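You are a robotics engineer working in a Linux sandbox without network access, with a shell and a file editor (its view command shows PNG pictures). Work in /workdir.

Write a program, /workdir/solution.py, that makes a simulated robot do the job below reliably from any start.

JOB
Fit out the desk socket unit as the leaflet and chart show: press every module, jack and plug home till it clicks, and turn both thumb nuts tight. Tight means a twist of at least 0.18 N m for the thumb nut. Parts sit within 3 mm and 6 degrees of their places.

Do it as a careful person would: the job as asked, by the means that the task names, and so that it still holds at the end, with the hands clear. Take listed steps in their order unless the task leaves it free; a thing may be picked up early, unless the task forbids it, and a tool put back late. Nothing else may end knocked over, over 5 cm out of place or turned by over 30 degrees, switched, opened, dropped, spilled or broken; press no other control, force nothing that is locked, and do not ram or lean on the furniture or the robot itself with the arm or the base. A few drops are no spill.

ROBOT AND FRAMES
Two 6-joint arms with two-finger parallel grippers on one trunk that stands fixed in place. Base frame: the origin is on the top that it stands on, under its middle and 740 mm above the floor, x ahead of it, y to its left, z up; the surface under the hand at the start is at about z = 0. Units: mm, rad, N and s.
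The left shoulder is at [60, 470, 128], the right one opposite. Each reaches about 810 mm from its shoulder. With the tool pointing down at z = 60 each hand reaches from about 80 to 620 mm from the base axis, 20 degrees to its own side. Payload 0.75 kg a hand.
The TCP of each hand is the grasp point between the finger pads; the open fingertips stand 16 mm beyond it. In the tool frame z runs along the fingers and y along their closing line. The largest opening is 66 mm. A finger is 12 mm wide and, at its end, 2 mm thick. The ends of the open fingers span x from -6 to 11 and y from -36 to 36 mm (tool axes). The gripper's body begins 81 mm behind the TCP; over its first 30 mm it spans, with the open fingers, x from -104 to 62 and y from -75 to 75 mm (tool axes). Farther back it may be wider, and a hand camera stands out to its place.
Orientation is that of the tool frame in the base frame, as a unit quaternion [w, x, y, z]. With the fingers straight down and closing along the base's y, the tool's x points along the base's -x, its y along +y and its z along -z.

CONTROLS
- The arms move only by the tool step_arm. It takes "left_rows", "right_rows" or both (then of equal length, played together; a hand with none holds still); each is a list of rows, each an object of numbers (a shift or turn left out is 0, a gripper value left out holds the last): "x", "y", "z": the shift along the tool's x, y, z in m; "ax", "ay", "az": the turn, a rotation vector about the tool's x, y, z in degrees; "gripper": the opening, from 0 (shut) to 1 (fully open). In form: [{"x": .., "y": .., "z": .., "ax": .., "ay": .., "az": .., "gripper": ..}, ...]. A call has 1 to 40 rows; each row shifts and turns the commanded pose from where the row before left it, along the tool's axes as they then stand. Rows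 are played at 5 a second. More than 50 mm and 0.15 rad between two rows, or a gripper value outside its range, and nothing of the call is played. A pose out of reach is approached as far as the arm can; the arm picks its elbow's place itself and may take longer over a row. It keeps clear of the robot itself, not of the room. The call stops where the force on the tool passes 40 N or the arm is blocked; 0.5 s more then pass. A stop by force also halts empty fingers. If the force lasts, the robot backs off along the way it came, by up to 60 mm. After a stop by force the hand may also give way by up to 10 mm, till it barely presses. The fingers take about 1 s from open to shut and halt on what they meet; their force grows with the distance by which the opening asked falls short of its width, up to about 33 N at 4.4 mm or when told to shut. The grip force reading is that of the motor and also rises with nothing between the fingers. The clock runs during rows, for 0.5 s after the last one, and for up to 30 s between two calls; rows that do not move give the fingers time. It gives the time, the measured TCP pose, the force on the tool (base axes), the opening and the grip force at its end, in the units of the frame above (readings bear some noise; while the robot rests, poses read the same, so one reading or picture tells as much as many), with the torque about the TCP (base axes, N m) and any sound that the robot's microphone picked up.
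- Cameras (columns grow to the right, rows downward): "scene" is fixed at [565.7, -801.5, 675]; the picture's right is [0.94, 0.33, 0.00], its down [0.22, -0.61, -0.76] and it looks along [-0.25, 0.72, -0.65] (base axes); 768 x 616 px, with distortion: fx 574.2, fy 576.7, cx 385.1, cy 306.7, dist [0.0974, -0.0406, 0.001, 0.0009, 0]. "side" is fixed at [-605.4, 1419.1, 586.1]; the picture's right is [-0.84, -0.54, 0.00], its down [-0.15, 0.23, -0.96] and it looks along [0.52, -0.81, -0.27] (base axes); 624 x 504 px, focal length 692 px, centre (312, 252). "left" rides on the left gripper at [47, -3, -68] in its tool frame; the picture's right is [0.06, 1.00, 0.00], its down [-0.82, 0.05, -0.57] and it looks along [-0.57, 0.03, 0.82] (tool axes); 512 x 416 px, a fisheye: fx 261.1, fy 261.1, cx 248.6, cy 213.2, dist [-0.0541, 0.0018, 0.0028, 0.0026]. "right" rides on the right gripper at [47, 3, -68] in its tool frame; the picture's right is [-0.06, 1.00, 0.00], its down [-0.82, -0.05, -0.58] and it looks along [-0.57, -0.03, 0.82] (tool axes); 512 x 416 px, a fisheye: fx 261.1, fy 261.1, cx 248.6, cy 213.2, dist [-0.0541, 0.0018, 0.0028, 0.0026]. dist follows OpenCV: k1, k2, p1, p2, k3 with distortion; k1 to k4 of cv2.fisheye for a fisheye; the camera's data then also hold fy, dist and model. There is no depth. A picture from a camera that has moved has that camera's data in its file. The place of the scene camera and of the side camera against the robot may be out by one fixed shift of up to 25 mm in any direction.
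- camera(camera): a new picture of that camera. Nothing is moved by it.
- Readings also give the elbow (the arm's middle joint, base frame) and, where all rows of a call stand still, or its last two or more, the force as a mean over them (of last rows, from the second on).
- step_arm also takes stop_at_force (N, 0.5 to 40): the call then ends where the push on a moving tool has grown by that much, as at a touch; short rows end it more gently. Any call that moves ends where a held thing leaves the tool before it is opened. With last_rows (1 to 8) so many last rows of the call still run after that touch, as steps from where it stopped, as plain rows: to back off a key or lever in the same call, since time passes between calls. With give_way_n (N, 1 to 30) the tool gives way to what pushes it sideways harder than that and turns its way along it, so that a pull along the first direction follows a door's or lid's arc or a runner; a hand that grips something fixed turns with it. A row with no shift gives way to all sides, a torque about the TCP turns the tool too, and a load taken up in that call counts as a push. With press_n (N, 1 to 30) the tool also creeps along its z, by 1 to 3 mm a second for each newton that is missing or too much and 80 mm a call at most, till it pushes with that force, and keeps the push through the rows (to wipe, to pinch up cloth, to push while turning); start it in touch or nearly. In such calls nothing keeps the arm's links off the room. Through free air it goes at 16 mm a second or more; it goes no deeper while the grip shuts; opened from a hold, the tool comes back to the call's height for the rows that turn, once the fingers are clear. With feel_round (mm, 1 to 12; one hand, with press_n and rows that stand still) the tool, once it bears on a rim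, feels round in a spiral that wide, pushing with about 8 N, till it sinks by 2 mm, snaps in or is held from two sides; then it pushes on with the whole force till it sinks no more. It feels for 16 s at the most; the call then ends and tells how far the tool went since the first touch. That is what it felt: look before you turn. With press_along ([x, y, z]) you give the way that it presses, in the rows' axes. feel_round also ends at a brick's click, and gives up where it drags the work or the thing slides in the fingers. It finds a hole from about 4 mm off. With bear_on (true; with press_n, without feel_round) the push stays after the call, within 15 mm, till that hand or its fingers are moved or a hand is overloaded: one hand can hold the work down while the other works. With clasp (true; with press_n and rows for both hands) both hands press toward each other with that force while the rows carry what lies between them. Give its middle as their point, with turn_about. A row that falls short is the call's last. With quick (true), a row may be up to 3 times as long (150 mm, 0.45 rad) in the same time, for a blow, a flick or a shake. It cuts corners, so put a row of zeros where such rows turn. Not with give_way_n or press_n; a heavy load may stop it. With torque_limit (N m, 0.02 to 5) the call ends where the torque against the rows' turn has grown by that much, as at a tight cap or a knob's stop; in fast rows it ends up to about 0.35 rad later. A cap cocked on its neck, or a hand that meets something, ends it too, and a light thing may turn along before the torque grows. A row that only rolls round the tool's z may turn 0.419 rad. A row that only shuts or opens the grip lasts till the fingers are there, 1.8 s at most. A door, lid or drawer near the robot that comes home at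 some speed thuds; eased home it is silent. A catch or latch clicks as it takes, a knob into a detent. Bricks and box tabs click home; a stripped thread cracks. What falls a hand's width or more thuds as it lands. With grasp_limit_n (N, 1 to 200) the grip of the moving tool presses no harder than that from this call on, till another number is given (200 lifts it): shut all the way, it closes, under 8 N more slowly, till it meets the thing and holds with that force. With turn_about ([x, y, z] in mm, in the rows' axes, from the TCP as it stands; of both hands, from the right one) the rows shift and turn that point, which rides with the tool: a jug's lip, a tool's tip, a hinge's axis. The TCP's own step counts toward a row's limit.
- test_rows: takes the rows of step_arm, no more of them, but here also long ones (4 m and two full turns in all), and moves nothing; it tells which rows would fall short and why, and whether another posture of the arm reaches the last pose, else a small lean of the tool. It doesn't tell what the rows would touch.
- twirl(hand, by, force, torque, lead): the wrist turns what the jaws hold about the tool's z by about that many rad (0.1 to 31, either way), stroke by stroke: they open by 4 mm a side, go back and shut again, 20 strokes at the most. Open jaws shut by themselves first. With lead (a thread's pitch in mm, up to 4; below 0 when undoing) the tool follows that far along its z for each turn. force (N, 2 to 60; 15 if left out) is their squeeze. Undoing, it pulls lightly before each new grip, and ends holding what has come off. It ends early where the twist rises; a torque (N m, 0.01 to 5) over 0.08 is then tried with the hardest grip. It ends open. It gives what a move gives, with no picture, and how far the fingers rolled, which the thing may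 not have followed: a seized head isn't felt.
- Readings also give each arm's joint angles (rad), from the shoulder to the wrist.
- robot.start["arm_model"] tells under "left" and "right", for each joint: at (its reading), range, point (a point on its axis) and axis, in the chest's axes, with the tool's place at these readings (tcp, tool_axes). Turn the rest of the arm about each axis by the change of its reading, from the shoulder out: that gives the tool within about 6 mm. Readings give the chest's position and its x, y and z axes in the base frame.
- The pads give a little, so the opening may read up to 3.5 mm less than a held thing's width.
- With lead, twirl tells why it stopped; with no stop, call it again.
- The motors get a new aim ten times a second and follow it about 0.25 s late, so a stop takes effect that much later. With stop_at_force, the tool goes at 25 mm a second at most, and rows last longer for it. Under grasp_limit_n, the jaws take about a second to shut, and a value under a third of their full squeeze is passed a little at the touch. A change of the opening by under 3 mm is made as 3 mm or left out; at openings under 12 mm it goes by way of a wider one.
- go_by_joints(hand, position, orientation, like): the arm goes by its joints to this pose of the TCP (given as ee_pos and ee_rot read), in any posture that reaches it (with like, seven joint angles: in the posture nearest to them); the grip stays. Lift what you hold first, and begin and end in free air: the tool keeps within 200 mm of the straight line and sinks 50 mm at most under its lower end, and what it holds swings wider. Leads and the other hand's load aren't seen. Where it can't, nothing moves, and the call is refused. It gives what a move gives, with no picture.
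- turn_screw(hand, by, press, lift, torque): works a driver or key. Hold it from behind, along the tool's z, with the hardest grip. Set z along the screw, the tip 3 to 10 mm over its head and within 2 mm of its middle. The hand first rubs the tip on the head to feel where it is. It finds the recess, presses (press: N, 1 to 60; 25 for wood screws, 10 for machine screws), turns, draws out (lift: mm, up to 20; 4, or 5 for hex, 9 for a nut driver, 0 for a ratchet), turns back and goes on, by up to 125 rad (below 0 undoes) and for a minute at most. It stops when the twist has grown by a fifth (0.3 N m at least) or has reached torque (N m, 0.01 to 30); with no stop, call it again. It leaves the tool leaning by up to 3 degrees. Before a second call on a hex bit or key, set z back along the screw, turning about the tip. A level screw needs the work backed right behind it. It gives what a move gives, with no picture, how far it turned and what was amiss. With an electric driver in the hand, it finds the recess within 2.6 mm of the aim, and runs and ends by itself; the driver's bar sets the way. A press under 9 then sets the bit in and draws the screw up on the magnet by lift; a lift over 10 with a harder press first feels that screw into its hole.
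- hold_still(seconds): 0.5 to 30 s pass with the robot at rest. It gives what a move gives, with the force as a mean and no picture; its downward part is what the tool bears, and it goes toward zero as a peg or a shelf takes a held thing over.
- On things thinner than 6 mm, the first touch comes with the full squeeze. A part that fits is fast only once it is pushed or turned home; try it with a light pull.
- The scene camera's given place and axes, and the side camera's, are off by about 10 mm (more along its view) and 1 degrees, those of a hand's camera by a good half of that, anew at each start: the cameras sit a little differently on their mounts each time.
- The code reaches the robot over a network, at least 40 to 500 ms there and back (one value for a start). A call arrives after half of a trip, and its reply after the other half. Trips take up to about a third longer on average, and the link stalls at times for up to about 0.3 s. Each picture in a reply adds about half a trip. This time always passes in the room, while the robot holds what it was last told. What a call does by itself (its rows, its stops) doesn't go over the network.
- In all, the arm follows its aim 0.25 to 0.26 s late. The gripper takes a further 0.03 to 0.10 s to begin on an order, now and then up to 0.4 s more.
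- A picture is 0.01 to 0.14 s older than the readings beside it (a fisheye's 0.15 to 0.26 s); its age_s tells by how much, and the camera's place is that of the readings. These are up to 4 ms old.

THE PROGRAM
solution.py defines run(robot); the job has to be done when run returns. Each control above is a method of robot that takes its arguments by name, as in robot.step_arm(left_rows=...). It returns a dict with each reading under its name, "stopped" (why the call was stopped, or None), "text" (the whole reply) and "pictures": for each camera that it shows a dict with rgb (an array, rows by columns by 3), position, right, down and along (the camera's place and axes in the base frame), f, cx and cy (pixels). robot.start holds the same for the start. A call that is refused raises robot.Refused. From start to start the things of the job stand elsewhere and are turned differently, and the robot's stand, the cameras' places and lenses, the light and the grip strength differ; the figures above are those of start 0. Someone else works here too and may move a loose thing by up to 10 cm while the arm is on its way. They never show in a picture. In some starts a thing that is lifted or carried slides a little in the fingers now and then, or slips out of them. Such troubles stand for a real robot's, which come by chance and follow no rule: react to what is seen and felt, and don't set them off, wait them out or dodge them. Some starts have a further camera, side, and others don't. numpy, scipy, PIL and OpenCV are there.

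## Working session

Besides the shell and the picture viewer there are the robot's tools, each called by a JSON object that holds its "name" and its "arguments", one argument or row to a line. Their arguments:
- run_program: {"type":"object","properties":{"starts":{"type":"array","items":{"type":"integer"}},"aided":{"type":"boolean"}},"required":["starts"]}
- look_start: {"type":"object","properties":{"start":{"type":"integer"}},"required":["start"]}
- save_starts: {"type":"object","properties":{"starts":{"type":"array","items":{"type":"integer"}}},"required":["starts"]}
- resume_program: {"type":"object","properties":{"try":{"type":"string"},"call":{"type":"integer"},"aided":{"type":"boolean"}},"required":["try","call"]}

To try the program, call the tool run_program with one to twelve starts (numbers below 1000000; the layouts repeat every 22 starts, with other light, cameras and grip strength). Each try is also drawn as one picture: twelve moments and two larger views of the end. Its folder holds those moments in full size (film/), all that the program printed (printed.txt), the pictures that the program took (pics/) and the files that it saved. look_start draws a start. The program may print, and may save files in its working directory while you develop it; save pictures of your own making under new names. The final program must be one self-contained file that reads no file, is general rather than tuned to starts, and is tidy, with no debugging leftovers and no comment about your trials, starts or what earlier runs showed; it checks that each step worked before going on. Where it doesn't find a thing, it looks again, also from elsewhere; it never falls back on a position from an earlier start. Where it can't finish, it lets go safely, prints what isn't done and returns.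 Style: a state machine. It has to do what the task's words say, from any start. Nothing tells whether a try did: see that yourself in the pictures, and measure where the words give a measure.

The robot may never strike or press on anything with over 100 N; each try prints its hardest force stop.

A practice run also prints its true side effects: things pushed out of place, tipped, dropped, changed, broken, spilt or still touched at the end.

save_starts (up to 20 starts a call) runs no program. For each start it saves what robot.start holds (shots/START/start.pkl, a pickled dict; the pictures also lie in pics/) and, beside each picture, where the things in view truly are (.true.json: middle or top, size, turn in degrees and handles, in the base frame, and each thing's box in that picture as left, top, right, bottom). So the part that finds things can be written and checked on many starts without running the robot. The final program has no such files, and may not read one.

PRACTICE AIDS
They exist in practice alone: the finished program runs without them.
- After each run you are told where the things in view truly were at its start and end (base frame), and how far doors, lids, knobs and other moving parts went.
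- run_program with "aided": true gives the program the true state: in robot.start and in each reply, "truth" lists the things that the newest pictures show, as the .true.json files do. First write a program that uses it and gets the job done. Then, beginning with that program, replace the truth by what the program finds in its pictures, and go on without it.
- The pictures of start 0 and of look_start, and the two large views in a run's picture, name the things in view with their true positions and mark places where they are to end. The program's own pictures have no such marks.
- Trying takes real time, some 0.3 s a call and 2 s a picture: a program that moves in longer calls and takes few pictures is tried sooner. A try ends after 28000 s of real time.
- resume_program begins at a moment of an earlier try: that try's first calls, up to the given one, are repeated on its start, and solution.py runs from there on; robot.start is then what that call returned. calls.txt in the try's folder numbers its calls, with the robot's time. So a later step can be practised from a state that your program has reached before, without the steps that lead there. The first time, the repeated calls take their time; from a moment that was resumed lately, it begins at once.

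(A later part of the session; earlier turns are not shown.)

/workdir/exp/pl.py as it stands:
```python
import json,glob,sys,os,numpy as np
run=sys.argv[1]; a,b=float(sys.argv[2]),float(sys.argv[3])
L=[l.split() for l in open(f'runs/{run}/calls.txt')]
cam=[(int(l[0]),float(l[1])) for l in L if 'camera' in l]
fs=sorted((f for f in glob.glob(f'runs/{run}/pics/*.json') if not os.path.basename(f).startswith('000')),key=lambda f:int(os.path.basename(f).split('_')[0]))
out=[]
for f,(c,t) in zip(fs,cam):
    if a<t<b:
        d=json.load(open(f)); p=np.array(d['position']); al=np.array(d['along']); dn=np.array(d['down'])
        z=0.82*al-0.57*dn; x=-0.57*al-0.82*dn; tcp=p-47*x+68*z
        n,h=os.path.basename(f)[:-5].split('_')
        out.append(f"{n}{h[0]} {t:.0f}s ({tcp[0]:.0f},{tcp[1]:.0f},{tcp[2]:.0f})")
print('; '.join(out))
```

View /workdir/v/a.png

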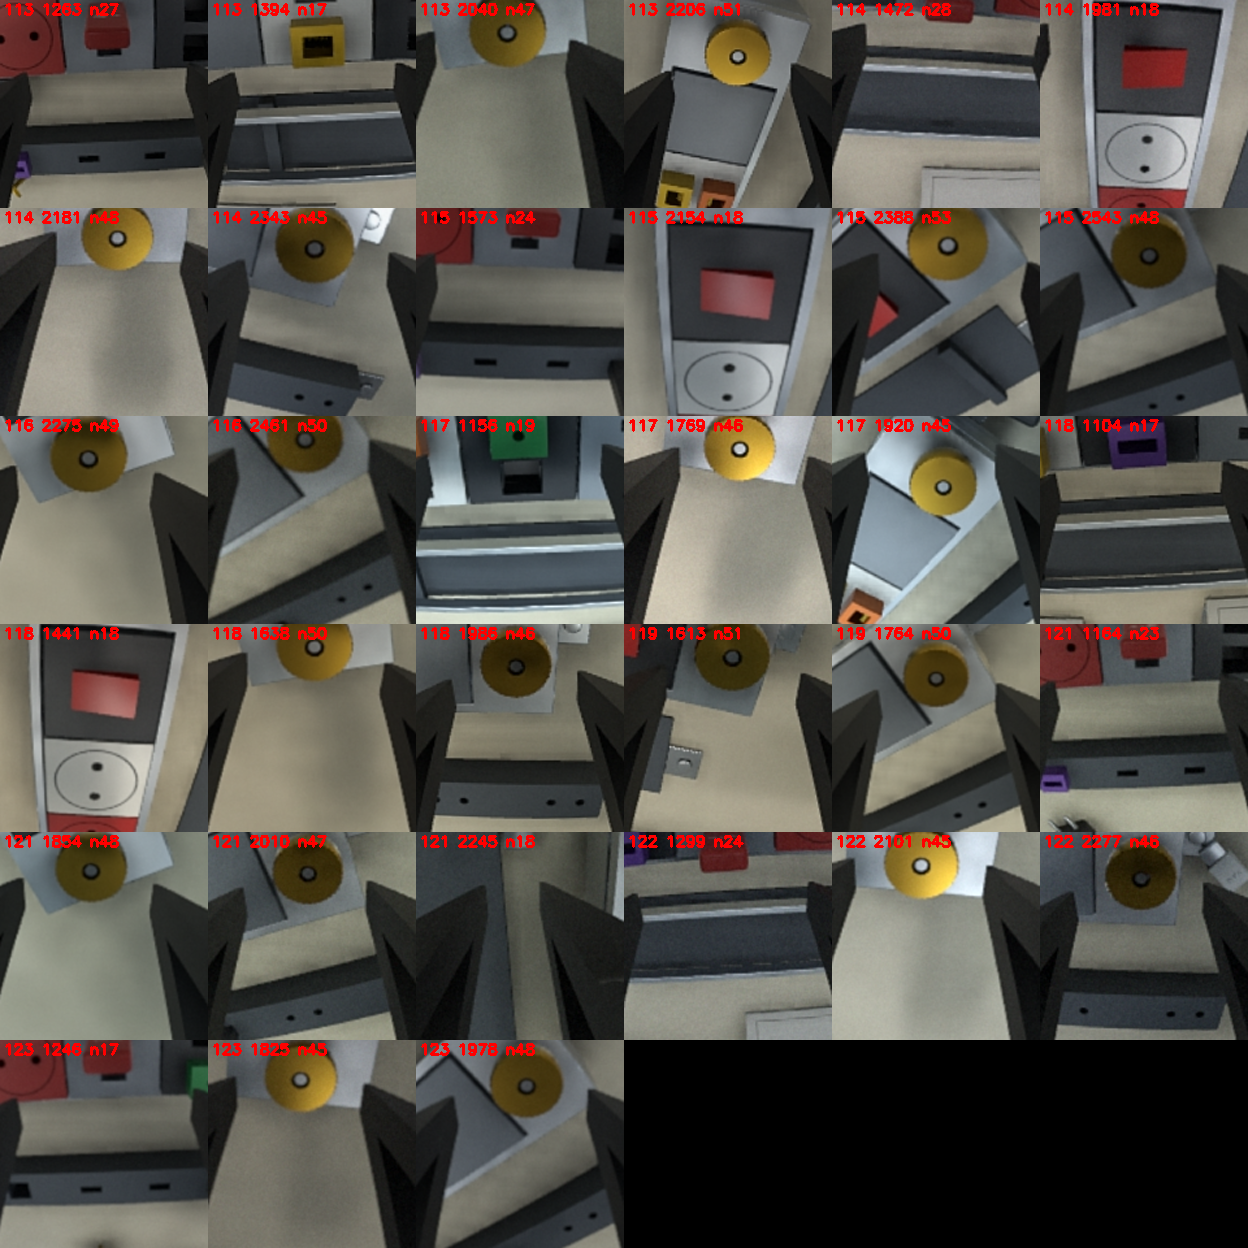

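```bash
cd /workdir; python exp/pl.py 043_start120 130 330 | cut -c1-110; python exp/pl.py 043_start120 1480 2200 | cut -c1-110 | tail -60; tail -2 runs/043_start120/calls.txt
```

```text
076r 131s (256,-484,150); 078r 134s (260,-275,149); 080r 136s (104,-300,150); 083r 139s (114,-111,151); 087l 1
524r 1482s (351,-421,104); 527r 1485s (352,-421,70); 531r 1492s (350,-422,110); 535r 1499s (296,-16,101); 543r
580 1729.6 s step_arm
581 1734.0 s step_arm
```

```bash
cd /workdir; cat src/h_survey.py; cat src/h_find.py
```

```text
# ---------------------------------------------------------------- getting to know the arms and the table

CALIBRATION_SIGHTS = ((-30, 150, 200), (-40, 60, 190), (-20, 170, 190), (-50, 0, 200), (-10, -40, 190), (-70, 120, 190))
SURVEY_POINTS = ((250, 40), (430, 40), (440, 250), (440, 470), (260, 470), (250, 260), (90, 290), (100, 100))
PAD = TIP - 4 * EZ
SLID = 4.0
# How a held thing may have slipped: a little, far, or askew between the pads. For each, the turns to try (degrees about
# the tool's axes), the shifts' reach, how many fits, how far they may twist, and by how much they have to be better.
SLIPS = ((np.outer(range(-24, 25, 6), EY), 7.5, 6, 0.7, 0.025), (np.outer(range(-120, 121, 6), EY), 15, 20, 0.7, 0.04),
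         (np.array(list(itertools.product(range(-21, 22, 7), (-10, 0, 10), range(-21, 22, 7)))), 3, 12, 4, 0.05))


def search_unit(view, T, reach):
    """Find the unit when it is up to reach (mm) from T. Its bays look alike, so a far search also tries one bay further."""
    def best(starts):
        return best_fit([view], UNIT, starts, firm(30, 6), reaches=(10, 7, 5, 3, 2), most=400)

    poses = turned(T, view.on_plane(view.centre, 30)[0], np.arange(-6, 7, 2))
    poses = [shifted(S, d + EZ * z) for d in level_shifts(reach + 15, 45) for z in ((-11, 0, 11) if reach > 20 else (0,)) for S in poses]
    fit = best(best_starts([view], UNIT, poses, level_shifts(min(reach, 24), 3), 5 + reach // 6, most=160, apart=8))
    return best([fit.T @ pose(EY * PITCH * k) for k in range(-2, 3)]) if reach > 30 else fit


def see_fingers(views, geometry):
    """The camera's pose against the fingers, from views with the same opening."""
    fingers, kept = finger_shape(views[0].opening), [(v.T, v.free) for v in views]
    for view in views:
        view.T, view.free = geometry.mount, view.unmasked
    fit = max((fit_shape(views, fingers, pose(shift), firm(4, 0.6), reaches=(9, 5, 3, 2), anchor=pose())
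               for shift in ((0, 0, 0), (0, 0, 3), (0, 0, -3), (2, 0, 0), (-2, 0, 0), (0, 2, 0), (0, -2, 0))), key=lambda f: f.score)
    for view, (T, free) in zip(views, kept):
        view.T, view.free = T, free
    return inv(fit.T) @ geometry.mount


class Scout(Mover):
    """Learns the arms' errors from pictures of the unit, and finds out where things are."""

    def look(self, arm):
        view = super().look(arm)
        view.table, view.limbs = self.room.table_tints.get(arm.hand), self.limbs(self.other(arm)) + self.limbs(arm)[:1]
        return view

    def calibrate(self, arm, calibration, reach):
        """Look at the unit in several postures, and at the hand's own fingers."""
        room, side, views, good = self.room, SIDE[arm.hand], [], 0
        for x, y, distance in ((None, None, None),) + CALIBRATION_SIGHTS:
            goal = self.vantage(arm, apply(room.unit, (x, y * side, 30)), distance, views, 0.3)[0] if views else pose((270, 70 * side, 200), DOWN)
            if goal is None:
                continue
            self.travel(arm, goal, OPENING)
            views.append(self.look(arm))
            fit = search_unit(views[-1], room.unit, (reach, 24, 24, 12)[min(good, 3)])
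            log("cal", arm.hand, "%.2f" % fit.score, difference(fit.T, room.unit)[:3])
            if fit.score > 0.5:
                calibration.add(views[-1], fit)
                calibration.solve(3)
                room.unit, good = calibration.unit, good + 1
        if good < 4:
            raise Trouble("the unit is not to be seen")
        arm.geometry.eye = see_fingers(views[:3], arm.geometry)
        calibration.solve()
        return views

    def survey(self):
        """Calibrate both arms and take pictures of the whole table."""
        room, views = self.room, []
        calibration = Calibration({hand: arm.geometry for hand, arm in self.arms.items()}, room.unit)
        for arm, reach in zip(self.arms.values(), (105, 45)):
            self.park(self.other(arm))
            views += self.calibrate(arm, calibration, reach)
            for x, y in SURVEY_POINTS:
                goal, _ = self.vantage(arm, np.array([x, y * SIDE[arm.hand], 0.0]), 235)
                if goal is not None:
                    self.travel(arm, goal, OPENING)
                    views.append(self.look(arm))
                    fit = fit_shape(views[-1:], UNIT, room.unit, firm(3, 0.7))
                    if fit.score > 0.5 and fit.seen > 60:
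                        calibration.add(views[-1], fit)
                        calibration.solve()
                        room.unit = calibration.unit
        return [self.registered(view) for view in views]

    def registered(self, view):
        """A wide view, set right by the calibration and by the unit in it."""
        geometry = self.arms[view.hand].geometry
        view.T, view.free = geometry.tool(view.q) @ geometry.eye, view.unmasked.copy()
        mask_own_fingers(view, geometry.eye, view.opening)
        for boxes, T, margin in view.limbs:
            for box in boxes:
                strike_out(view, apply(inv(view.T) @ T, surface(box + [[-margin], [margin]], 25)))
        fit = fit_shape([view], UNIT, self.room.unit, firm(1.5, 0.3), self.room.shapes()[1:])
        if fit.score > 0.5 and fit.seen > 60:
            view.T = self.room.unit @ inv(fit.T) @ view.T
        read_table(view, self.room)
        return view

    def glance(self, point, distance, taken, slant_cost=1.0):
        """A list with a picture of a point, unlike those taken, or an empty one if no hand gets there."""
        options = [(self.vantage(arm, point, distance, taken, slant_cost), arm) for arm in self.arms.values()]
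        (goal, _), arm = min(options, key=lambda o: o[0][1] + norm(o[1].tool[:3, 3] - point) / 300)
        if goal is None:
            return []
        self.park(self.other(arm))
        self.travel(arm, goal, OPENING)
        return [self.registered(self.look(arm))]

    def seek(self, things, around, views=()):
        """Look for things until they are sure: round a point, in the bays, then all over the table; closely where one may be."""
        room, views, neared = self.room, list(views), []
        hints = [apply(room.unit, (0, bay_y(k), 4)) for k in range(1, 8) if not any(t.home and t.seat[1] == bay_y(k) for t in room.things)]
        sights = [(bay, 175, 4.0) for bay in hints[::2]] + [(np.array([x, y * side, 0.0]), 200, 1.0) for x, y in SURVEY_POINTS for side in (1, -1)]
        if around is not None:
            around = around * (1, 1, 0)
            sights = [(around, 200, 1.0), (around, 145, 4.0), (around, 145, 2.0)] + sorted(sights, key=lambda sight: norm(sight[0] - around))
            spots = around + (7, 7, 0) @ rot_z(circle_steps(90))
            hints += list(spots + EZ * terrain(spots, [(UNIT, room.unit)]).min())
        while True:
            if len(views) > 1:
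                find_things(views, things, room, False, hints)
            log("seek", len(views), [(t.name, round(t.merit, 2), None if t.pose is None else t.middle.round()) for t in things])
            things = [t for t in things if t.merit < SURE]
            fresh = [t for t in things if t.pose is not None and all(norm(t.middle - point) > 15 for point in neared)]
            things = [t for t in things if t in fresh or t.merit < CREDIBLE]
            if fresh:
                neared.append(fresh[0].middle)
                for _ in range(2):
                    views += self.glance(neared[-1], 135, views[-1:], 0.7)
            elif things and sights:
                point, distance, slant_cost = sights.pop(0)
                views += self.glance(point, distance, views[-30:], slant_cost)
            else:
                return

    def seek_frame(self, frame):
        views = []
        for y in (200, 60, -60, -200):
            views += self.glance(apply(self.room.unit, (FRAME_X / 2, y, 25)), 230, views)
        find_frame(views, frame, self.room, (0, STAND_TOP, HOUSING_TOP, 50, STUD_TOP), 120, 20)

    def sight_frame(self, view, frame, T, end, reach, pitch=0):
        """Fit the frame to a close view of one of its ends, which is within a reach (mm) of T's; it may hang from it by a pitch (degrees)."""
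        others, point = self.room.shapes([frame]), apply(T, end)
        poses = [pose(point, exp_rot(T[:3, 0] * rad(turn))) @ pose(-point) @ T for turn in range(-pitch, pitch + 1)]
        shifts = (level_shifts(reach, 1)[:, None] + np.outer(np.arange(-(reach // 2), reach // 2 + 1), 2 * EZ)).reshape(-1, 3)
        fits = [fit_shape([view], frame.shape, S, firm((1.5, 1.5, 0.7), 0.6, lever=S[:3, :3] @ end), others)
                for S in [T] + best_starts([view], frame.shape, poses, shifts, 4, others, 150, 2)]
        fit = max(fits, key=lambda f: f.score - 0.02 * abs((apply(f.T, end) - point)[2]))
        log("  frame %.2f" % fit.score, apply(fit.T, end) - point, np.degrees(difference(fit.T, T)[3:]))
        show(view, "frame", frame, fit.T, end)
        return fit

    def sight_lying(self, view, thing, reach):
        """Set a thing's pose right by a close view. Returns how the arm misplaces things there, if the unit is near enough to tell."""
        others, local = self.room.shapes([thing]), apply(inv(self.room.unit), thing.middle)
        error = self.sight_place(view, local, []) if norm(UNIT.points - local, axis=1).min() < 45 else pose()
        fit = settle([view], thing, [thing.pose], others)
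        for T in [thing.pose] + [thing.pose @ NUT.likeness] * (thing.kind is NUT and reach > SLID):
            poses = turned(T, thing.middle, np.arange(-2, 3) * reach / 1.5)
            rival = settle([view], thing, best_starts([view], thing.shape, poses, level_shifts(reach, 1.5), 2, others, 100, 2) or [T], others)
            fit = rival if rival.merit > fit.merit + 0.03 else fit
        log("  lying %.2f %.2f" % (fit.merit, fit.score), difference(fit.T, thing.pose) * (1, 1, 1, 57, 57, 57))
        show(view, "lying", thing, fit.T)
        if fit.merit > LIKELY or fit.score > 0.42:
            thing.pose = fit.T
        elif shown(view, apply(thing.pose, thing.shape.inner), others).mean() > 0.4:
            if thing.merit < SURE:
                thing.empty_places.append(thing.middle)
            thing.lose(thing.middle)
            raise Trouble("it is no longer there")
        return error

    def fit_load(self, views, arm, give, others):
        """The fit of a held thing near where it is known to sit, with some give (mm, degrees), and the best of all the ways
        in which it may have slid or turned between the fingers."""
        thing, R, pad, T = arm.load, arm.tool[:3, :3], apply(arm.tool, PAD), arm.tool @ arm.known_grasp
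        shape = thing.shape

        def fitted(start, shift, turn):
            fit = fit_shape(views, shape, start, firm(shift, turn, R, pad - start[:3, 3]), others, (4, 3, 2), most=300)
            astray = box_distance(apply(inv(fit.T), pad + 2 * R[:, 2]) - shape.middle, (shape.hi - shape.lo) / 2)
            merit = np.mean([merit_of([view], thing, fit.T, others, 0) for view in views])
            fit.merit = merit + 0.3 * (fit.score - merit) * (len(views) > 1) - 0.03 * astray
            return fit

        near = best = fitted(T, *give)
        for turns, reach, count, twist, margin in SLIPS:
            bases, shifts = [T] + [best.T] * (best is not near and twist > 1), level_shifts(reach, 1.5)[:, (0, 2, 1)] @ R.T
            poses = [pose(pad, exp_rot(R @ rad(turn))) @ pose(-pad) @ base for base in bases for turn in turns]
            starts = best_starts(views, shape, poses, shifts, count, others, 100, 2)
            rival = max((fitted(start, (1.3, give[0][1] + twist / 5, 1.3), (twist, 3, twist)) for start in starts), key=lambda fit: fit.merit)
            best = rival if rival.merit > best.merit + margin else best
            if best.score > 0.55:
                break
        log("  load %.2f %.2f" % (near.merit, near.score), (inv(arm.tool) @ near.T - arm.known_grasp)[:3, 3], np.degrees(R.T @ difference(near.T, T)[3:]), arm.width, *(() if best is near else ("best %.2f %.2f" % (best.merit, best.score), (inv(arm.tool) @ best.T - arm.known_grasp)[:3, 3], np.degrees(R.T @ difference(best.T, T)[3:]))))
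        show(views[0], "load", thing, near.T)
        show(views[0], "rival", thing, best.T) if best is not near else None
        return near, best

    def sight_load(self, arm, view):
        """Set right how a held thing sits in the fingers, by the hand's own view. Returns False if it seems to have slid.

        That view tells little along its own line, so it may only raise a doubt."""
        near, best = self.fit_load([view], arm, ((0.8, 0.35, 0.5), (0.7, 1, 0.7)), self.room.shapes())
        if near.score > 0.4 and crosswise(view, arm.load, near.T):
            arm.hold(arm.load, arm.known_grasp @ QUARTER_TURN, arm.held_width)
            return False
        arm.doubt = (best.merit - near.merit) * (arm.load.shape.apart(best.T, near.T) > SLID) + max(0.3 - near.score, 0)
        arm.grasp = inv(view.tool) @ near.T
        arm.seeming_grasp = inv(view.tool) @ (best if arm.doubt > arm.leeway else near).T
        return arm.doubt <= arm.leeway

    def sight_load_sidelong(self, arm, side):
        """Learn anew how a held thing sits in the fingers, by a view from the other hand together with its own."""
        own, fingers = self.look(arm), solid_shape(gripper_boxes(arm.width)[:-len(BODY_BOXES)])
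        _, best = self.fit_load([side, own], arm, ((1.5, 0.8, 1.5), (0.7, 2, 0.7)), [(fingers, arm.tool)])
        if best.score > 0.3 and arm.load.shape.apart(best.T, arm.tool @ arm.known_grasp) > 0.7 * SLID:
            grasp = inv(arm.tool) @ best.T
            arm.hold(arm.load, shifted(grasp, EY * apply(arm.known_grasp @ inv(grasp), PAD)[1]), arm.held_width)
        self.sight_load(arm, own)
        arm.leeway = max(arm.leeway, arm.doubt + 0.03)

    def sight_place(self, view, point, others, host=None):
        """Set a close view right by what is fitted round a point of the unit. Returns how the arm misplaces that point's surroundings."""
        room = self.room
        origin = room.unit @ pose(point)
        fitted = [t for t in room.placed() if t.home]
        loose = [(t.shape, t.pose) for t in room.placed(fitted)] + others
        near = joined([(UNIT, inv(origin) @ room.unit)] + [(t.shape, inv(origin) @ t.pose) for t in fitted], 85)
        starts = [origin] + best_starts([view], near, [origin], level_shifts(4, 1), 1, loose, 200)
        fit = best_fit([view], near, starts, firm((1.5, 1.5, 0.7), 0.25), loose, reaches=(5, 3, 2), anchor=origin)
        error = fit.T @ inv(origin) if fit.score > 0.3 else pose()
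        log("  place %.2f %d" % (fit.score, fit.seen), (fit.T - origin)[:3, 3])
        if host:
            around = [(t.shape, error @ t.pose) for t in fitted if t is not host] + loose
            fit = fit_shape([view], host.shape, error @ host.pose, firm((0.5, 0.5, 0.3), (0.2, 0.2, 0.7)), around, (3, 2))
            error = fit.T @ inv(host.pose) if fit.score > 0.4 else error
< truncated lines 240-340 >
...- 1, 0):j + 2]) for i, j in peaks]


def face_marks(view, shape, points, plain):
    """How much points of a module's face, against those that are plain, look like its marks, and like marks of another kind."""
    tint = tints(view, view.project(points))
    off = tint - np.median(tint[plain], 0)
    red = np.clip((off[:, 0] - 0.2) / 0.15, 0, 1)
    dark = np.clip((-off[:, 2] - 0.25) / 0.15, 0, 1) * (1 - red)
    return (red, dark) if shape.rocker else (dark, red)


def crosswise(view, thing, T):
    """Whether a module shows its marks a quarter turn from the way that they would lie at T."""
    if thing.kind is not MODULE or thing.turns == 4 or angle_to(unit(view.T[:3, 3] - apply(T, EZ * 42)), T[:3, 2]) > 50:
        return False
    marked, grid = thing.shape.faces[0][2], level_shifts(17, 1)
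    grid = grid[norm(grid, axis=1) < 17]
    points = apply(T, grid + EZ * marked[0, 2])
    seen = shown(view, points, [])
    marks = face_marks(view, thing.shape, points, norm(grid, axis=1) > 14)[0] * seen
    if seen.mean() < 0.8 or marks.sum() < 20:
        return False
    return np.cov(grid.T, aweights=marks).diagonal() @ (1, -1, 0) / (marked.var(0) @ (1, -1, 0)) < -0.45


def face_error(view, shape, T, others):
    """How unlike a module's upper face is to what the view shows, and how much the view counts.

    Marks where it should be plain count in full; a hole that is not dark counts less, as light may fall into it."""
    normal, plain, marked = max(shape.faces, key=lambda face: T[2, :3] @ face[0])
    plain, marked = apply(T, plain), apply(T, marked)
    squareness = T[:3, :3] @ normal @ unit(view.T[:3, 3] - plain.mean(0))
    points = np.concatenate([plain, marked])
    seen = shown(view, points, others)
    if squareness < 0.5 or seen.mean() < 0.7:
        return 0.0, 0.0
    marked = np.flatnonzero(seen) >= len(plain)
    wanted, unwanted = face_marks(view, shape, points[seen], ~marked)
    missing = max(0.6 - wanted[marked].mean(), 0) if marked.any() else 0
    return (unwanted + wanted * ~marked).mean() + missing / 6, squareness ** 8


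def merit_of(views, thing, T, others, face_weight=1.5):
    """How well a thing at T explains the views (0 to 1): by its edges, its colour inside and not outside, and its face."""
    shape, merits, weights, faces = thing.shape, [0.0], [3.0], [(0.0, 0.01)]
    for view in views:
        own = fit_shape([view], shape, T, firm(0.7, 0.2), others, reaches=(3,), most=200)
        inner = apply(own.T, shape.inner)
        inner = view.project(inner[shown(view, inner, others)])
        if own.seen < 8 or len(inner) < 10:
            continue
        outline = view.project(apply(own.T, shape.corners))
        ways = rot_z(circle_steps(10))[:, :2, 0]
        ring = outline[(outline @ ways.T).argmax(0)] + 3.5 * ways
        ring = np.concatenate([ring * k + np.roll(ring, 1, 0) * (1 - k) for k in (0.2, 0.5, 0.8)])
        shares, outside = colour_shares(view, inner), colour_shares(view, ring)[thing.colour]
        inside = shares[thing.colour] + shape.rocker * shares["red"]
        merits.append(0.5 * own.score + 0.5 * min(inside.mean() / 0.6, 1) - 0.25 * (outside * view.is_free(ring)).mean())
        weights.append(own.seen)
        if shape.faces and face_weight:
            faces.append(face_error(view, shape, own.T, others))
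    errors, counts = np.transpose(faces)
    return np.average(merits, weights=weights) - face_weight * np.average(errors, weights=counts)


def settle(views, thing, starts, others):
    """Fit a thing from several starts, as it rests there or, where several views clearly tell so, as leaning or propped up.

    Sets the fit's merit."""
    fits, shape, reaches = [], thing.shape, (6, 4, 2.5)
    for start in starts:
        lever, lowest = start[:3, :3] @ shape.middle, apply(start, shape.corners)[:, 2].min()
        fit = level = fit_shape(views, shape, start, firm((5, 5, 0.3), (0.5, 0.5, 10), lever=lever), others, reaches, most=200)
        if len(views) > 1:
            free = fit_shape(views, shape, level.T, firm(4, 9, lever=lever), others, reaches, start, most=200)
            if (free.score > level.score + 0.04 and (angle_to(free.T[2, :3], start[2, :3]) > 4 or lowest > 3)
                    and apply(free.T, shape.corners)[:, 2].min() > min(lowest - 1.5, 2.5)):
                fit = free
        fit.merit = merit_of(views, thing, fit.T, others) - 0.02 * (fit is not level)
        fits.append(fit)
    return max(fits, key=lambda fit: fit.merit)


def settle_loose(views, thing, starts, others):
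    """As settle, with less merit for a thing that would lie partly inside another."""
    fit = settle(views, thing, starts, others)
    if fit.merit > 0 and fit.T[2, 2] < 0.85:
        blocks = Blocks([slab(0)] + [(shape.boxes, T, 0) for shape, T in others])
        fit.merit -= 0.1 * (clearance(shape_hulls(thing.shape, pose()), fit.T[None], blocks, 0)[0] < -4)
    return fit


def fit_in_hole(views, thing, bottom, heights, others):
    """Fit a thing that stands in a hole, at one of some heights over the pose bottom or near the first. Sets the fit's merit."""
    poses = shifted(bottom, np.outer(heights, EZ))
    starts = [poses[0]] + best_starts(views, thing.shape, poses, level_shifts(0.5, 0.5), 3, others, 150, 2)
    fits = [fit_shape(views, thing.shape, T, firm((0.4, 0.4, 0.3 + 1.7 * (len(poses) > 1)), 1.2), others, (4, 3, 2), most=300) for T in starts]
    for fit in fits:
        fit.merit = merit_of(views, thing, fit.T, others)
    return max(fits, key=lambda fit: fit.merit + fit.score + 0.04 * (fit is fits[0]))


SURE, CREDIBLE, LIKELY = 0.7, 0.62, 0.5
LEANS = [np.eye(3)] + [tipped(axis, degrees) for axis in (0, 1) for degrees in (-12, 12)]


def colour_heart(views, thing, spot, others):
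    """The middle of the space near a spot that the views agree to have a thing's colour, or None."""
    points = (level_shifts(thing.shape.radius + 6, 3)[:, None] + np.outer(np.arange(0, spot[2] + 50, 3), EZ)).reshape(-1, 3) + spot * (1, 1, 0)
    seen = np.array([shown(view, points, others) for view in views])
    shares = np.array([colour_shares(view, view.project(points))[thing.colour] for view in views])
    inside = (np.where(seen, shares, 1).min(0) > 0.4) & (seen.sum(0) > 1)
    return points[inside].mean(0) if inside.sum() > 15 else None


def fit_rests(views, thing, rests, leans, place, shifts, others):
    """The best fit of a thing in some ways of lying, in any direction. place gives the pose to search from for each orientation."""
    best, shape = Fit(None), thing.shape
    for R in rests:
        span = 360 / thing.turns if abs(R[2, 2]) > 0.99 else 360
        poses = [place(yaw @ lean @ R) for yaw in rot_z(rad(np.arange(0, span, 12.0))) for lean in leans]
        fit = settle_loose(views, thing, best_starts(views[:3], shape, poses, shifts, 3 if len(rests) == 1 else 5, others, 100), others)
        if thing.kind.likeness is not None and fit.merit > 0:
            fit = max(fit, settle_loose(views, thing, [fit.T @ thing.kind.likeness], others), key=lambda f: f.merit)
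        fit.merit -= (0.1 if shape.faces else 0.02) * (R is not thing.kind.rests[0])
        best = max(best, fit, key=lambda f: f.merit)
    return best


def examine(views, thing, spot, others, usual):
    """The best fit of a thing about a spot: lying in its usual way; else in any other, or propped up at any height."""
    views, shape, rests = good_views(views, spot + EZ * 12, others, 4), thing.shape, thing.kind.rests
    others = [(s, T) for s, T in others if norm(apply(T, s.middle) - spot) < s.radius + 130]
    key = (usual, *np.round(spot / 10), *(view.number for view in views[:2]))
    if key in thing.examined or not views:
        return Fit(None)
    thing.examined.add(key)
    best = fit_rests(views, thing, rests[:1] if usual else rests, LEANS[:1] if usual or shape.faces else LEANS,
                     lambda R: shifted(thing.resting(R), spot), level_shifts(8 + shape.radius / 6, 2.5), others)
    cluttered = np.ptp(terrain(level_shifts(shape.radius, 4) + spot, others)) > 0
    heart = None if usual or best.merit > SURE or not cluttered else colour_heart(views, thing, spot, others)
    if heart is not None:
        line = unit(sum(unit(view.T[:3, 3] - heart) for view in views[:3]))
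        shifts = (level_shifts(5, 2.5)[:, None] + np.outer(np.arange(-10, 11, 4), line)).reshape(-1, 3)
        propped = fit_rests(views, thing, rests, LEANS, lambda R: pose(heart - R @ shape.middle, R), shifts, others)
        propped.merit -= 0.02
        best = max(best, propped, key=lambda f: f.merit)
    return best


def find_in_holes(views, thing, room, usual):
    """Look for a thing in its slot of the rack, where a tall one may also lean, and in its seat if it has been there."""
    others = room.shapes([thing])
    holes = [(room.unit @ thing.slot, [0])] if thing.slot is not None else []
    holes += [(room.seats(thing)[0], thing.heights)] if thing.offered else []
    for bottom, heights in holes:
        near = good_views(views, apply(bottom, EZ * thing.shape.hi[2]), others, 4)
        fit = fit_in_hole(near, thing, bottom, heights, others)
        if fit.merit > CREDIBLE and thing.merit < SURE:
            thing.pose, thing.merit, thing.entered = fit.T, max(fit.merit, SURE), len(heights) > 1
        elif len(heights) == 1 and near and not usual and thing.pose is None and thing.kind is not JACK:
            mouth, leans = lifted(bottom, thing.kind.depth + 2), [tipped(axis, degrees) for axis in (0, 1) for degrees in (-24, -16, -8, 8, 16, 24)]
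            poses = [mouth @ pose(R=lean) @ pose(-EZ * thing.kind.depth) for lean in leans]
            fit = settle(near, thing, best_starts(near, thing.shape, poses, level_shifts(3, 1.5), 3, others, 100), others)
            if fit.merit > CREDIBLE:
                thing.pose, thing.merit = fit.T, fit.merit


def rating(fit, thing):
    """(merit, pose, thing), with more merit where the thing was last seen, and less elsewhere and near places that have proved empty."""
    middle = apply(fit.T, thing.shape.middle)
    misses = sum(norm(middle - point) < 40 for point in thing.empty_places)
    nearness = 0 if thing.last_seen is None else 0.05 if norm((middle - thing.last_seen)[:2]) < 25 else -0.06
    return max(fit.merit + nearness - 0.04 * misses, LIKELY), fit.T, thing


def find_things(views, things, room, usual, hints=()):
    """Give a pose to those of the things that the views show, where that is better than the one they have."""
    fixed, votes = room.shapes([t for t in room.things if not (t.home or t.kind is FRAME)]), {}
    for thing in things:
        find_in_holes(views, thing, room, usual)
    for large, colour in itertools.product((True, False), COLOURS):
        group = [t for t in things if t.merit < SURE and t.colour == colour and bool(t.shape.faces) == large]
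        if not group:
            continue
        if large not in votes:
            votes[large] = Votes(views, fixed, room.unit, 36 if large else 6)
        taken = [(t.shape, t.pose) for t in room.placed(group) if t.kind is not FRAME and (not t.home or t.colour == colour not in NEUTRAL)]
        colours = [colour] + ["red"] * any(t.shape.rocker for t in group)
        spots = votes[large].spots(colours, 45 if large else min(t.shape.radius for t in group) * 1.2, len(group) + 3, taken)
        others = room.shapes(group)
        known = [(t.former_pose if t.pose is None else t.pose, t) for t in group]
        fits = [(settle_loose(good_views(views, apply(T, t.shape.middle) + EZ * 6, others, 4), t, [T], others), t)
                for T, t in known if T is not None]
        rated = [rating(fit, t) for fit, t in fits if fit.merit > LIKELY]
        for spot, as_usual in [(spot, True) for spot in hints if not large] + [(spot, usual) for spot in spots]:
            if sum(merit > SURE for merit, _, _ in share_out(rated)) == len(group):
                break
            fits = [(examine(views, t, spot, others, as_usual), t) for t in group]
            rated += [rating(fit, t) for fit, t in fits if fit.merit > LIKELY]
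        for thing in group:
            thing.pose, thing.merit = None, 0.0
        for merit, T, thing in share_out(rated):
            thing.pose, thing.merit = T, merit


def share_out(rated):
    """Of (merit, pose, thing), the best, with no thing twice and no two in one place."""
    kept = []
    for merit, T, thing in sorted(rated, key=lambda r: -r[0] - r[2].shape.radius / 300):
        middle = apply(T, thing.shape.middle)
        if all(thing is not t and norm(middle - apply(S, t.shape.middle)) > 0.5 * (t.shape.radius + thing.shape.radius) for _, S, t in kept):
            kept.append((merit, T, thing))
    return kept


def find_boards(views, room):
    """The two boards that lean behind the frame."""
    room.furniture = []
    for shape, y in BOARDS:
        T = room.unit @ pose((190, y, 1), rot_y(-BOARD_LEAN))
        near = [v for v in views if shown(v, apply(T, shape.points), room.shapes()).mean() > 0.35]
        near = sorted(near, key=lambda v: norm(v.T[:3, 3] - T[:3, 3]))[:5]
        starts = best_starts(near, shape, turned(T, T[:3, 3], np.arange(-14, 15, 2)), level_shifts(60, 4), 8, room.shapes(), 60, 12)
        fit = best_fit(near, shape, starts, firm((10, 10, 1), (0.5, 2, 4)), room.shapes(), reaches=(8, 5, 3), most=150)
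        room.furniture.append((shape, fit.T if fit.score > 0.4 else shifted(T, -40 * EX)))
        log("board %.2f" % fit.score)


def find_frame(views, frame, room, heights, reach, turn):
    """Look for the frame round its stand, within a reach (mm) and a turn (degrees), at some heights."""
    frame.pose, others, fits = None, room.shapes([frame]), []
    near = [v for y in (-140, 140) for v in good_views(views, apply(room.unit, (FRAME_X - reach / 2, y, 40)), others, 2)]
    for height in heights:
        around = room.unit @ pose((FRAME_X, 0, height))
        starts = best_starts(near, frame.shape, turned(around, around[:3, 3], np.arange(-turn, turn + 1, 2)), level_shifts(reach, 3), 4, others, 90)
        finer = [S for T in starts for S in turned(T, T[:3, 3], np.arange(-1, 1.1, 0.5))]
        starts = best_starts(near, frame.shape, finer, level_shifts(5, 1), 2, others, 120) + starts[:2]
        fits += [fit_shape(near, frame.shape, T, firm((8, 8, 4), (3, 3, 3)), others, (8, 5, 3, 2), most=300) for T in starts]
    below_studs = Blocks([(UNIT.boxes[UNIT.boxes[:, 1, 2] < 50], room.unit, 0)])
    gaps = clearance(shape_hulls(frame.shape, pose()), np.array([fit.T for fit in fits]), below_studs, 1)
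    best = max((fit for fit, gap in zip(fits, gaps) if gap > -4), key=lambda fit: fit.score * fit.seen ** 0.2, default=Fit(None))
    log("frame", *["%.2f/%d/%.0f/%.0f" % (fit.score, fit.seen, fit.T[2, 3], gap) for fit, gap in zip(fits, gaps) if fit.score > 0.4])
    if best.score > LIKELY:
        frame.pose, frame.merit = best.T, best.score
        frame.entered = frame.shape.apart(best.T, room.seat_near(frame, best.T)) < 5
```

```bash
cd /workdir; python exp/pl.py 043_start120 130 330 | fold -w 200; echo; python exp/pl.py 043_start120 1480 2200 | fold -w 200; cat exp/t110.py exp/raw.py
```

```text
076r 131s (256,-484,150); 078r 134s (260,-275,149); 080r 136s (104,-300,150); 083r 139s (114,-111,151); 087l 165s (36,112,91); 091l 168s (29,113,56); 100l 185s (54,123,90); 103l 189s (128,117,97); 107
r 205s (73,57,77); 109r 207s (73,57,76); 113l 227s (116,279,101); 117r 240s (110,-140,111); 120r 249s (267,19,111); 124l 267s (256,269,106); 127r 281s (380,17,75); 130r 291s (260,-63,115); 133l 299s (
309,65,79); 136l 306s (302,-19,81); 139r 321s (287,-133,92)

524r 1482s (351,-421,104); 527r 1485s (352,-421,70); 531r 1492s (350,-422,110); 535r 1499s (296,-16,101); 543r 1543s (296,-16,59); 546r 1548s (296,-16,90); 549r 1554s (292,-20,95); 558r 1567s (292,-20
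,97); 561r 1574s (257,-445,106); 564r 1577s (257,-445,70); 568r 1584s (257,-445,111); 572r 1590s (296,-112,104); 578r 1622s (297,-111,60); 582r 1626s (296,-111,90); 585r 1632s (300,-114,96); 594r 1646
s (299,-116,97); 597r 1651s (80,-244,100); 600r 1654s (79,-242,64); 605r 1662s (70,-240,109); 607r 1666s (121,-95,99); 615r 1681s (122,-110,101); 618r 1684s (120,-108,69); 622r 1691s (119,-106,110); 6
26r 1696s (295,70,102); 636r 1727s (297,59,82)
from exp.raw import *
room=Room(make_things()); room.unit=pose((345,-15,0)); room.unexplored=[]
T={t.name:t for t in room.things}
for t in room.things:
    if t.kind is MODULE: t.pose,t.home=room.seats(t)[0],True
vs=raw_views('042_start110',[667,669,682,684,798,800,813,815],room)
pickle.dump([pack(v) for v in vs],open('v/110.pkl','wb'))
g=T['green jack']; bottom=room.unit@g.slot
ims=[]
for pair in (vs[0:2],vs[2:4],vs[4:6],vs[6:8]):
    others=room.shapes([g])
    near=good_views(pair,apply(bottom,g.shape.middle),others,4)
    fit=fit_in_hole(near,g,bottom,[0],others)
    print(len(near),'hole merit %.2f score %.2f'%(fit.merit,fit.score),(fit.T-bottom)[:3,3],[round(merit_of([v],g,fit.T,others),2) for v in pair])
    for v in pair:
        inner=apply(fit.T,g.shape.inner); sh=shown(v,inner,others); print('   inner',sh.sum(),colour_shares(v,v.project(inner[sh]))['green'].mean().round(2), np.median(tints(v,v.project(inner[sh]))-v.table,0))
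        ims.append(zoom(v,apply(bottom,g.shape.middle),35,[(g.shape,fit.T),(UNIT,room.unit)],size=280))
mont(ims,4,'v/a.png')
from exp.lib import *
import json
def raw_views(run,ids,room,opening=66):
    out=[]
    for i in ids:
        f=glob.glob(f'runs/{run}/pics/{i:03d}_*.png')[0]; d=json.load(open(f[:-4]+'.json')); d['rgb']=cv2.imread(f)[:,:,::-1]
        v=View(d); v.hand='left' if 'left' in f else 'right'; v.number=i; v.opening=opening; v.unmasked=v.free.copy(); v.limbs=[]
        eye=pose((47,-3*SIDE[v.hand],-68),np.array([[0.06*SIDE[v.hand],1,0],[-0.82,0.05*SIDE[v.hand],-0.57],[-0.57,0.03*SIDE[v.hand],0.82]]).T)
        u,_,vt=np.linalg.svd(eye[:3,:3]); eye[:3,:3]=u@vt
        mask_own_fingers(v,eye,opening)
        fit=search_unit(v,room.unit,45)
        v.T=room.unit@inv(fit.T)@v.T
        print(i,'unit fit %.2f'%fit.score,(fit.T-room.unit)[:3,3])
        try: read_table(v,room)
        except KeyError: v.table=None
        out.append(v)
    return out
```

```bash
cd /workdir; cat src/i_plan.py
```

```text
# ---------------------------------------------------------------- planning how a thing gets to its place

# The room on each side of a thing that the fingers need, by how much they open beyond it, and the cost.
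# Between close walls they wedge, and sink only as they shut.
SLACKS, WEDGING = ((8.0, 8.0, 0.0), (4.5, 4.5, 0.3), (2.2, 2.2, 1.3)), ((0.0, 3.3, 8.0),)
PASS_SLACK, PASS_COST, RELAY_COST = 6.0, 3.0, 3.0
STEEPEST = 32
SKEWS = (-28, -14, 14, 28)
SIGHT_LINE = np.array([-44.5, 0, 78.5])


def tool_at(tips, closing, approach):
    """The tool's pose with the middle of its fingertips at a point."""
    R = np.stack([np.cross(closing, approach), closing, approach], -1)
    return pose(tips - R @ TIP, R)


def crowding(gaps):
    return np.where(gaps > -2.5, 3 * np.exp(-np.maximum(gaps, -3) / 1.3), np.inf)


class Grasps:
    """All the ways to hold a kind of thing, as poses of the tool in the thing's axes."""

    def __init__(self, shape, sites):
        found = []
        for height, axis, width, beyond, cost in sites:
            ways = [exp_rot(axis * angle) @ (EX if axis is EZ else -EZ) for angle in circle_steps(15)]
            tools = np.array([tool_at(EZ * height + way * beyond, axis * side, way) for way in ways for side in (1, -1)])
            rest = shape.boxes[np.abs(shape.boxes[:, :, 2].mean(1) - height) > np.ptp(shape.boxes[:, :, 2], axis=1) / 2 + axis[2] * width / 4]
            if len(rest):
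                tools = tools[clearance(gripper_hulls(width), tools, Blocks([(rest, pose(), 0)]), 3) > 0.5]
            found += [(T, EZ * height, width, cost) for T in tools]
        self.tools, self.points, self.widths, self.costs = map(np.array, zip(*found))
        self.takers = np.flatnonzero(angle_to(self.tools[:, :3, 2], -EZ) < STEEPEST)
        self.passes = self.passing(self.tools, self.widths)

    def passing(self, tools, widths):
        """What it costs to hand the thing from each of some grasps to each of those that can put it in."""
        costs = np.full((len(tools), len(self.takers)), np.inf)
        hulls = {width: gripper_hulls(width, width + 2 * PASS_SLACK, body_margin=16) for width in set(widths)}
        for column, k in enumerate(self.takers):
            boxes = gripper_boxes(self.widths[k], self.widths[k] + 2 * PASS_SLACK)
            blocks = Blocks([(boxes, self.tools[k], 16.0 * (np.arange(len(boxes)) >= len(boxes) - len(BODY_BOXES)))])
            angles = angle_to(tools[:, :3, 2], self.tools[k, :3, 2])
            for width in hulls:
                rows = np.flatnonzero((widths == width) & (angles > 70))
                gaps = clearance(hulls[width], tools[rows], blocks, 8)
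                costs[rows, column] = np.where(gaps > 1, crowding(gaps - 2), np.inf) + ((angles[rows] - 110) / 70) ** 2
        return costs + PASS_COST + self.costs[self.takers]


def access(arm, tools, widths, blocks, lift, mishaps=(), slacks=SLACKS):
    """For tool poses at which the fingers take or leave a thing: the cost of each, and the opening to come or go with."""
    shape, tools = tools.shape[:-2], tools.reshape(-1, 4, 4)
    widths = np.broadcast_to(widths, shape).ravel()
    costs, openings, tilts = np.full(len(tools), np.inf), widths.copy(), angle_to(tools[:, :3, 2], -EZ)
    live = np.flatnonzero(tilts < 55)
    reach = [strain(arm.geometry.rough_joints(T)) for T in (tools[live], tools[live] @ pose((0, 0, -50)), shifted(tools[live], EZ * lift))]
    reach = reach[0] + 0.3 * (reach[1] + reach[2])
    live, reach = live[np.isfinite(reach)], reach[np.isfinite(reach)]
    for width in set(widths[live]):
        rows = live[widths[live] == width]
        for needed, slack, price in slacks:
            hulls = gripper_hulls(width, min(width + 2 * needed, OPENING), trail=22)
            heights = ((tools[rows, 2, :3] @ hulls.corners.reshape(-1, 3).T) - np.repeat(hulls.margins, 8)).min(1) + tools[rows, 2, 3]
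            rows, heights = rows[heights > 0], heights[heights > 0]
            gaps = clearance(hulls, tools[rows], blocks, 6)
            cost = price + crowding(gaps) + crowding(2 * heights)
            openings[rows[cost < costs[rows]]] = min(width + 2 * slack, OPENING)
            costs[rows] = np.minimum(costs[rows], cost)
            rows = rows[gaps < 3.5]
    costs[live] += reach + 0.5 * (tilts[live] / 30) ** 2
    for hand, T in mishaps:
        unlike = (norm(tools[:, :3, 3] - T[:3, 3], axis=1) / 20) ** 2 + (norm(tools[:, :3, :3] - T[:3, :3], axis=(1, 2)) / 0.5) ** 2
        costs += 1.5 * np.exp(-unlike) * (hand == arm.hand)
    return costs.reshape(shape), openings.reshape(shape)


def cheapest(costs):
    return np.unravel_index(np.argmin(costs), costs.shape)


def free_places(room, thing, blocks, middles, spread):
    """Poses in which a thing can be set down on the table round some points, and what each costs."""
    spots = level_shifts(180, 10, 480) + (290, 0, 0)
    local = (spots + EZ * 4) @ blocks.back[:, :3, :3].reshape(-1, 3).T
    free = box_distance(local.reshape(len(spots), -1, 3) + blocks.back[:, :3, 3], blocks.half).min(1)
    chosen = []
    for number, middle in enumerate(middles, 1):
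        rating = norm((spots[:, :2] - middle) / spread, axis=1) + 3 * np.exp(-(free - 0.6 * thing.shape.radius) / 14)
        for spot in spots[np.argsort(rating)[:400]]:
            if len(chosen) < 6 * number / len(middles) and all(norm(spot - other) > 42 for other in chosen):
                chosen.append(spot)
    yaws = room.unit[:3, :3] @ rot_z(circle_steps(45))
    rests = [(thing.resting(thing.kind.rests[number] @ rot_z(flip)), cost) for number, cost in thing.kind.relays.items()
             for flip in circle_steps(180 if number or thing.kind.rests[0] is not UPRIGHT else 360)]
    places = np.concatenate([pose(spot, yaws) @ T for spot in chosen for T, _ in rests])
    costs = np.repeat([cost for _ in chosen for _, cost in rests], len(yaws))
    gaps = clearance(shape_hulls(thing.shape, pose()), places, blocks, 12)
    return places[gaps > 3], (costs + crowding((gaps - 3) / 2))[gaps > 3]


Pick = collections.namedtuple("Pick", "cost arm pose number tool opening")
Drag = collections.namedtuple("Drag", "cost arm tool goal")


class Plan:
    """What it costs to get a thing to its seat, or only aside (into the rack, if it can), from each way of holding it in either hand.

    It may go straight in, pass from hand to hand in the air, or be set down and taken anew."""

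    def __init__(self, mover, thing, aside=False):
        kind, room = thing.kind, mover.room
        kind.grasps = grasps = kind.grasps or Grasps(thing.shape, kind.sites)
        self.mover, self.thing, self.grasps, self.aside = mover, thing, grasps, aside
        self.blocks, self.seats = room.blocks([thing]), room.seats(thing)
        if aside:
            self.places, self.place_costs = free_places(room, thing, self.blocks, ((250, 330), (250, -330)), 150)
            if thing.slot is not None:
                self.seats, self.place_costs = room.unit @ thing.slot @ pose(R=rot_z(circle_steps(180))), self.place_costs + RELAY_COST
        else:
            self.places, self.place_costs = free_places(room, thing, self.blocks, ((230, 0),), (150, 70))
        arms = list(mover.arms.values())
        inserts = {arm: self.insertions(arm, grasps.tools, grasps.widths)[0].min(0) for arm in arms}
        downs = {arm: self.reaches(arm, self.places, grasps.tools, grasps.widths)[0] for arm in arms}
        self.values, self.onward = inserts, self.place_costs
        for _ in range(4):
            if not aside:
                takes = [(downs[arm] + grasps.costs + self.values[arm]).min(1, initial=np.inf) for arm in arms]
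                self.onward = self.place_costs + RELAY_COST + np.minimum(*takes)
            self.values = {arm: np.minimum.reduce([inserts[arm], self.handovers(arm, grasps.passes).min(1),
                                                   (downs[arm] + self.onward[:, None]).min(0, initial=np.inf)]) for arm in arms}

    def reaches(self, arm, poses, tools, widths):
        return access(arm, poses[:, None] @ tools, widths, self.blocks, 45, self.thing.mishaps)

    def insertions(self, arm, tools, widths):
        """What it costs to put the thing in with each of some grasps; a slender thing is not to be seen end on."""
        end_on = np.exp(-(angle_to(unit(apply(tools, SIGHT_LINE) - tools[:, :3, 3]), -EZ) / 17) ** 2) * (self.thing.kind not in (MODULE, NUT))
        tilts = angle_to(tools[:, :3, 2], -EZ)
        rows = np.flatnonzero((tilts < STEEPEST + 6) & (not self.aside or self.thing.slot is not None))
        costs, openings = np.full((len(self.seats), len(tools)), np.inf), np.zeros((len(self.seats), len(tools)))
        costs[:, rows], openings[:, rows] = access(arm, shifted(self.seats, EZ * 1.5)[:, None] @ tools[rows], widths[rows], self.blocks,
                                                   self.thing.kind.depth + 30, self.thing.mishaps)
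        return costs + 1.2 * (tilts / 30) ** 2 + 3 * end_on, openings

    def handovers(self, arm, passes):
        takers = self.grasps.takers
        spoilt = sum(2.0 * (hand == "pass") * (norm(self.grasps.tools[takers] - T, axis=(1, 2)) < 1) for hand, T in self.thing.mishaps)
        return passes + self.values[self.mover.other(arm)][takers] + spoilt

    def pick(self, arms):
        """The best way to take the thing up. Where no square grasp will do, the fingers come askew and turn it as they shut."""
        poses, grasps, options = self.thing.pose @ pose(R=rot_z(circle_steps(360 / self.thing.turns))), self.grasps, []
        for skews in ((0,), SKEWS):
            for arm, skew in itertools.product(arms, skews):
                points = (poses[:, None] @ pose(grasps.points))[..., :3, 3]
                tools = pose(points, rot_z(rad(skew))) @ pose(-points) @ poses[:, None] @ grasps.tools
                costs, openings = access(arm, tools, grasps.widths + abs(skew) / 4, self.blocks, 45, self.thing.mishaps, SLACKS + WEDGING)
                costs += grasps.costs + self.values[arm] + 0.15 * norm((tools - arm.tool)[..., :3, :3], axis=(2, 3)) + abs(skew) / 6
                k = cheapest(costs)
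                options.append(Pick(costs[k], arm, poses[k[0]], k[1], inv(poses[k[0]]) @ tools[k], openings[k]))
            best = min(options, key=lambda option: option.cost)
            if best.cost < 10:
                break
        return best

    def drag(self, arms):
        """The best way to drag the thing, with the shut fingertips on its top, to where it can be taken."""
        thing, grasps, hulls = self.thing, self.grasps, shape_hulls(self.thing.shape, pose())
        along = self.mover.room.unit[:3, :3].T @ thing.pose[:3, 2]
        squaring = 45 - (math.degrees(math.atan2(along[1], along[0])) + 45) % 90
        goals = np.concatenate([shifted(T, level_shifts(16, 1)) for T in turned(thing.pose, thing.middle, (0, squaring))])
        room = min(clearance(hulls, lifted(thing.pose, 1.5)[None], self.blocks, 2)[0], 0)
        goals = goals[clearance(hulls, lifted(goals, 1.5), self.blocks, 2) >= room]
        plumb = np.flatnonzero(angle_to(grasps.tools[:, :3, 2] @ thing.pose[:3, :3].T, -EZ) < 10)
        points = []
        for middle, half in zip(thing.shape.boxes.mean(1), np.ptp(thing.shape.boxes, axis=1) / 2):
            top = apply(thing.pose, middle) + EZ * (np.abs(thing.pose[2, :3]) @ half - 0.5) + level_shifts(6, 2)
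            points += list(top[box_distance(apply(inv(thing.pose), top - EZ * 3) - middle, half - 2.5) < 0.5])
        leans = [np.eye(3)] + [tipped(axis, degrees) for axis in (0, 1) for degrees in (-15, 15)]
        turns = np.concatenate([self.mover.room.unit[:3, :3] @ lean @ rot_z(circle_steps(45)) @ DOWN for lean in leans])
        tools = pose(np.reshape(points, (-1, 1, 3)) - turns @ TIP, turns).reshape(-1, 4, 4)
        options = [Drag(np.inf, None, None, None)]
        for arm in arms if len(plumb) and len(goals) and len(tools) else ():
            costs = access(arm, goals[:, None] @ grasps.tools[plumb], grasps.widths[plumb], self.blocks, 45, thing.mishaps, SLACKS + WEDGING)[0]
            costs = (costs + (grasps.costs + self.values[arm])[plumb]).min(1) + 3 * norm((goals - thing.pose)[:, :3, :3], axis=(1, 2))
            costs += norm(apply(goals, thing.shape.middle) - thing.middle, axis=1) / 20
            goal = goals[costs.argmin()]
            ends = access(arm, np.array([tools, goal @ inv(thing.pose) @ tools]), 0.0, self.blocks, 45, thing.mishaps, ((0, 0, 0),))[0].sum(0) / 2
            ends += norm((apply(tools, TIP) - thing.middle)[:, :2], axis=1) / 4
            options.append(Drag(costs.min() + ends.min() + RELAY_COST, arm, inv(thing.pose) @ tools[ends.argmin()], goal))
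        return min(options, key=lambda option: option.cost)

    def next_move(self, arm):
        """(cost, state, what that state needs) of the best move for an arm that holds the thing; after fruitless tries it is set down."""
        tools, widths = inv(arm.grasp)[None], np.array([arm.held_width])
        inserts, releases = self.insertions(arm, tools, widths)
        passes = self.handovers(arm, self.grasps.passing(tools, widths))[0]
        doubt = 1.2 * self.thing.fruitless ** 2
        options = [(inserts.min() + doubt, State.INSERT, (self.seats[inserts.argmin()], releases[inserts.argmin(), 0])),
                   (passes.min() + doubt, State.HAND_OVER, self.grasps.takers[passes.argmin()])]
        if len(self.places):
            downs, openings = self.reaches(arm, self.places, tools, widths)
            downs = downs[:, 0] + self.onward
            options.append((downs.min(), State.SET_DOWN, (self.places[downs.argmin()], openings[downs.argmin(), 0])))
        return min(options, key=lambda option: option[0])


def meeting(mover, giver, grasp, opening):
    """The pose in the air at which the other hand can best take the giver's load with a grasp."""
    taker = mover.other(giver)
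    tools = {giver: inv(giver.grasp), taker: grasp}
    left, right = (tools[mover.arms[hand]] for hand in HANDS)
    across = unit(right[:3, 2] - left[:3, 2])
    ahead = unit(np.cross(across, 0.02 * left[:3, 0] - left[:3, 2] - right[:3, 2]))
    between = pose((left[:3, 3] + right[:3, 3]) / 2, np.stack([ahead, across, np.cross(ahead, across)], 1))
    R = np.concatenate([rot_z(rad(yaw)) @ rot_x(rad(roll)) @ rot_y(circle_steps(24)) for yaw in (-30, -15, 0, 15, 30) for roll in (-20, 0, 20)])
    poses = np.concatenate([pose(place, R) for place in itertools.product((230, 280, 330), (-50, 0, 50), (150, 190, 230))]) @ inv(between)
    costs, joints = (poses[:, 2, 3] - 150) / 150, {}
    for arm, T in tools.items():
        joints[arm] = arm.geometry.rough_joints(poses @ T)
        costs += strain(joints[arm]) + 0.4 * strain(arm.geometry.rough_joints(poses @ T @ pose((0, 0, -70))))
        costs += 0.05 * np.nan_to_num(np.abs(joints[arm] - USUAL)).sum(1)
    best = np.argsort(costs)[:120]
    best, blocks = best[np.isfinite(costs[best])], mover.room.blocks(more=[slab(45)])
    for arm in tools:
        best = best[arm_gaps(arm, joints[arm][best], mover.hulls(arm, opening), blocks) > 15]
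    if not len(best):
        raise Trouble("the hands cannot meet")
    return poses[best[0]]
```

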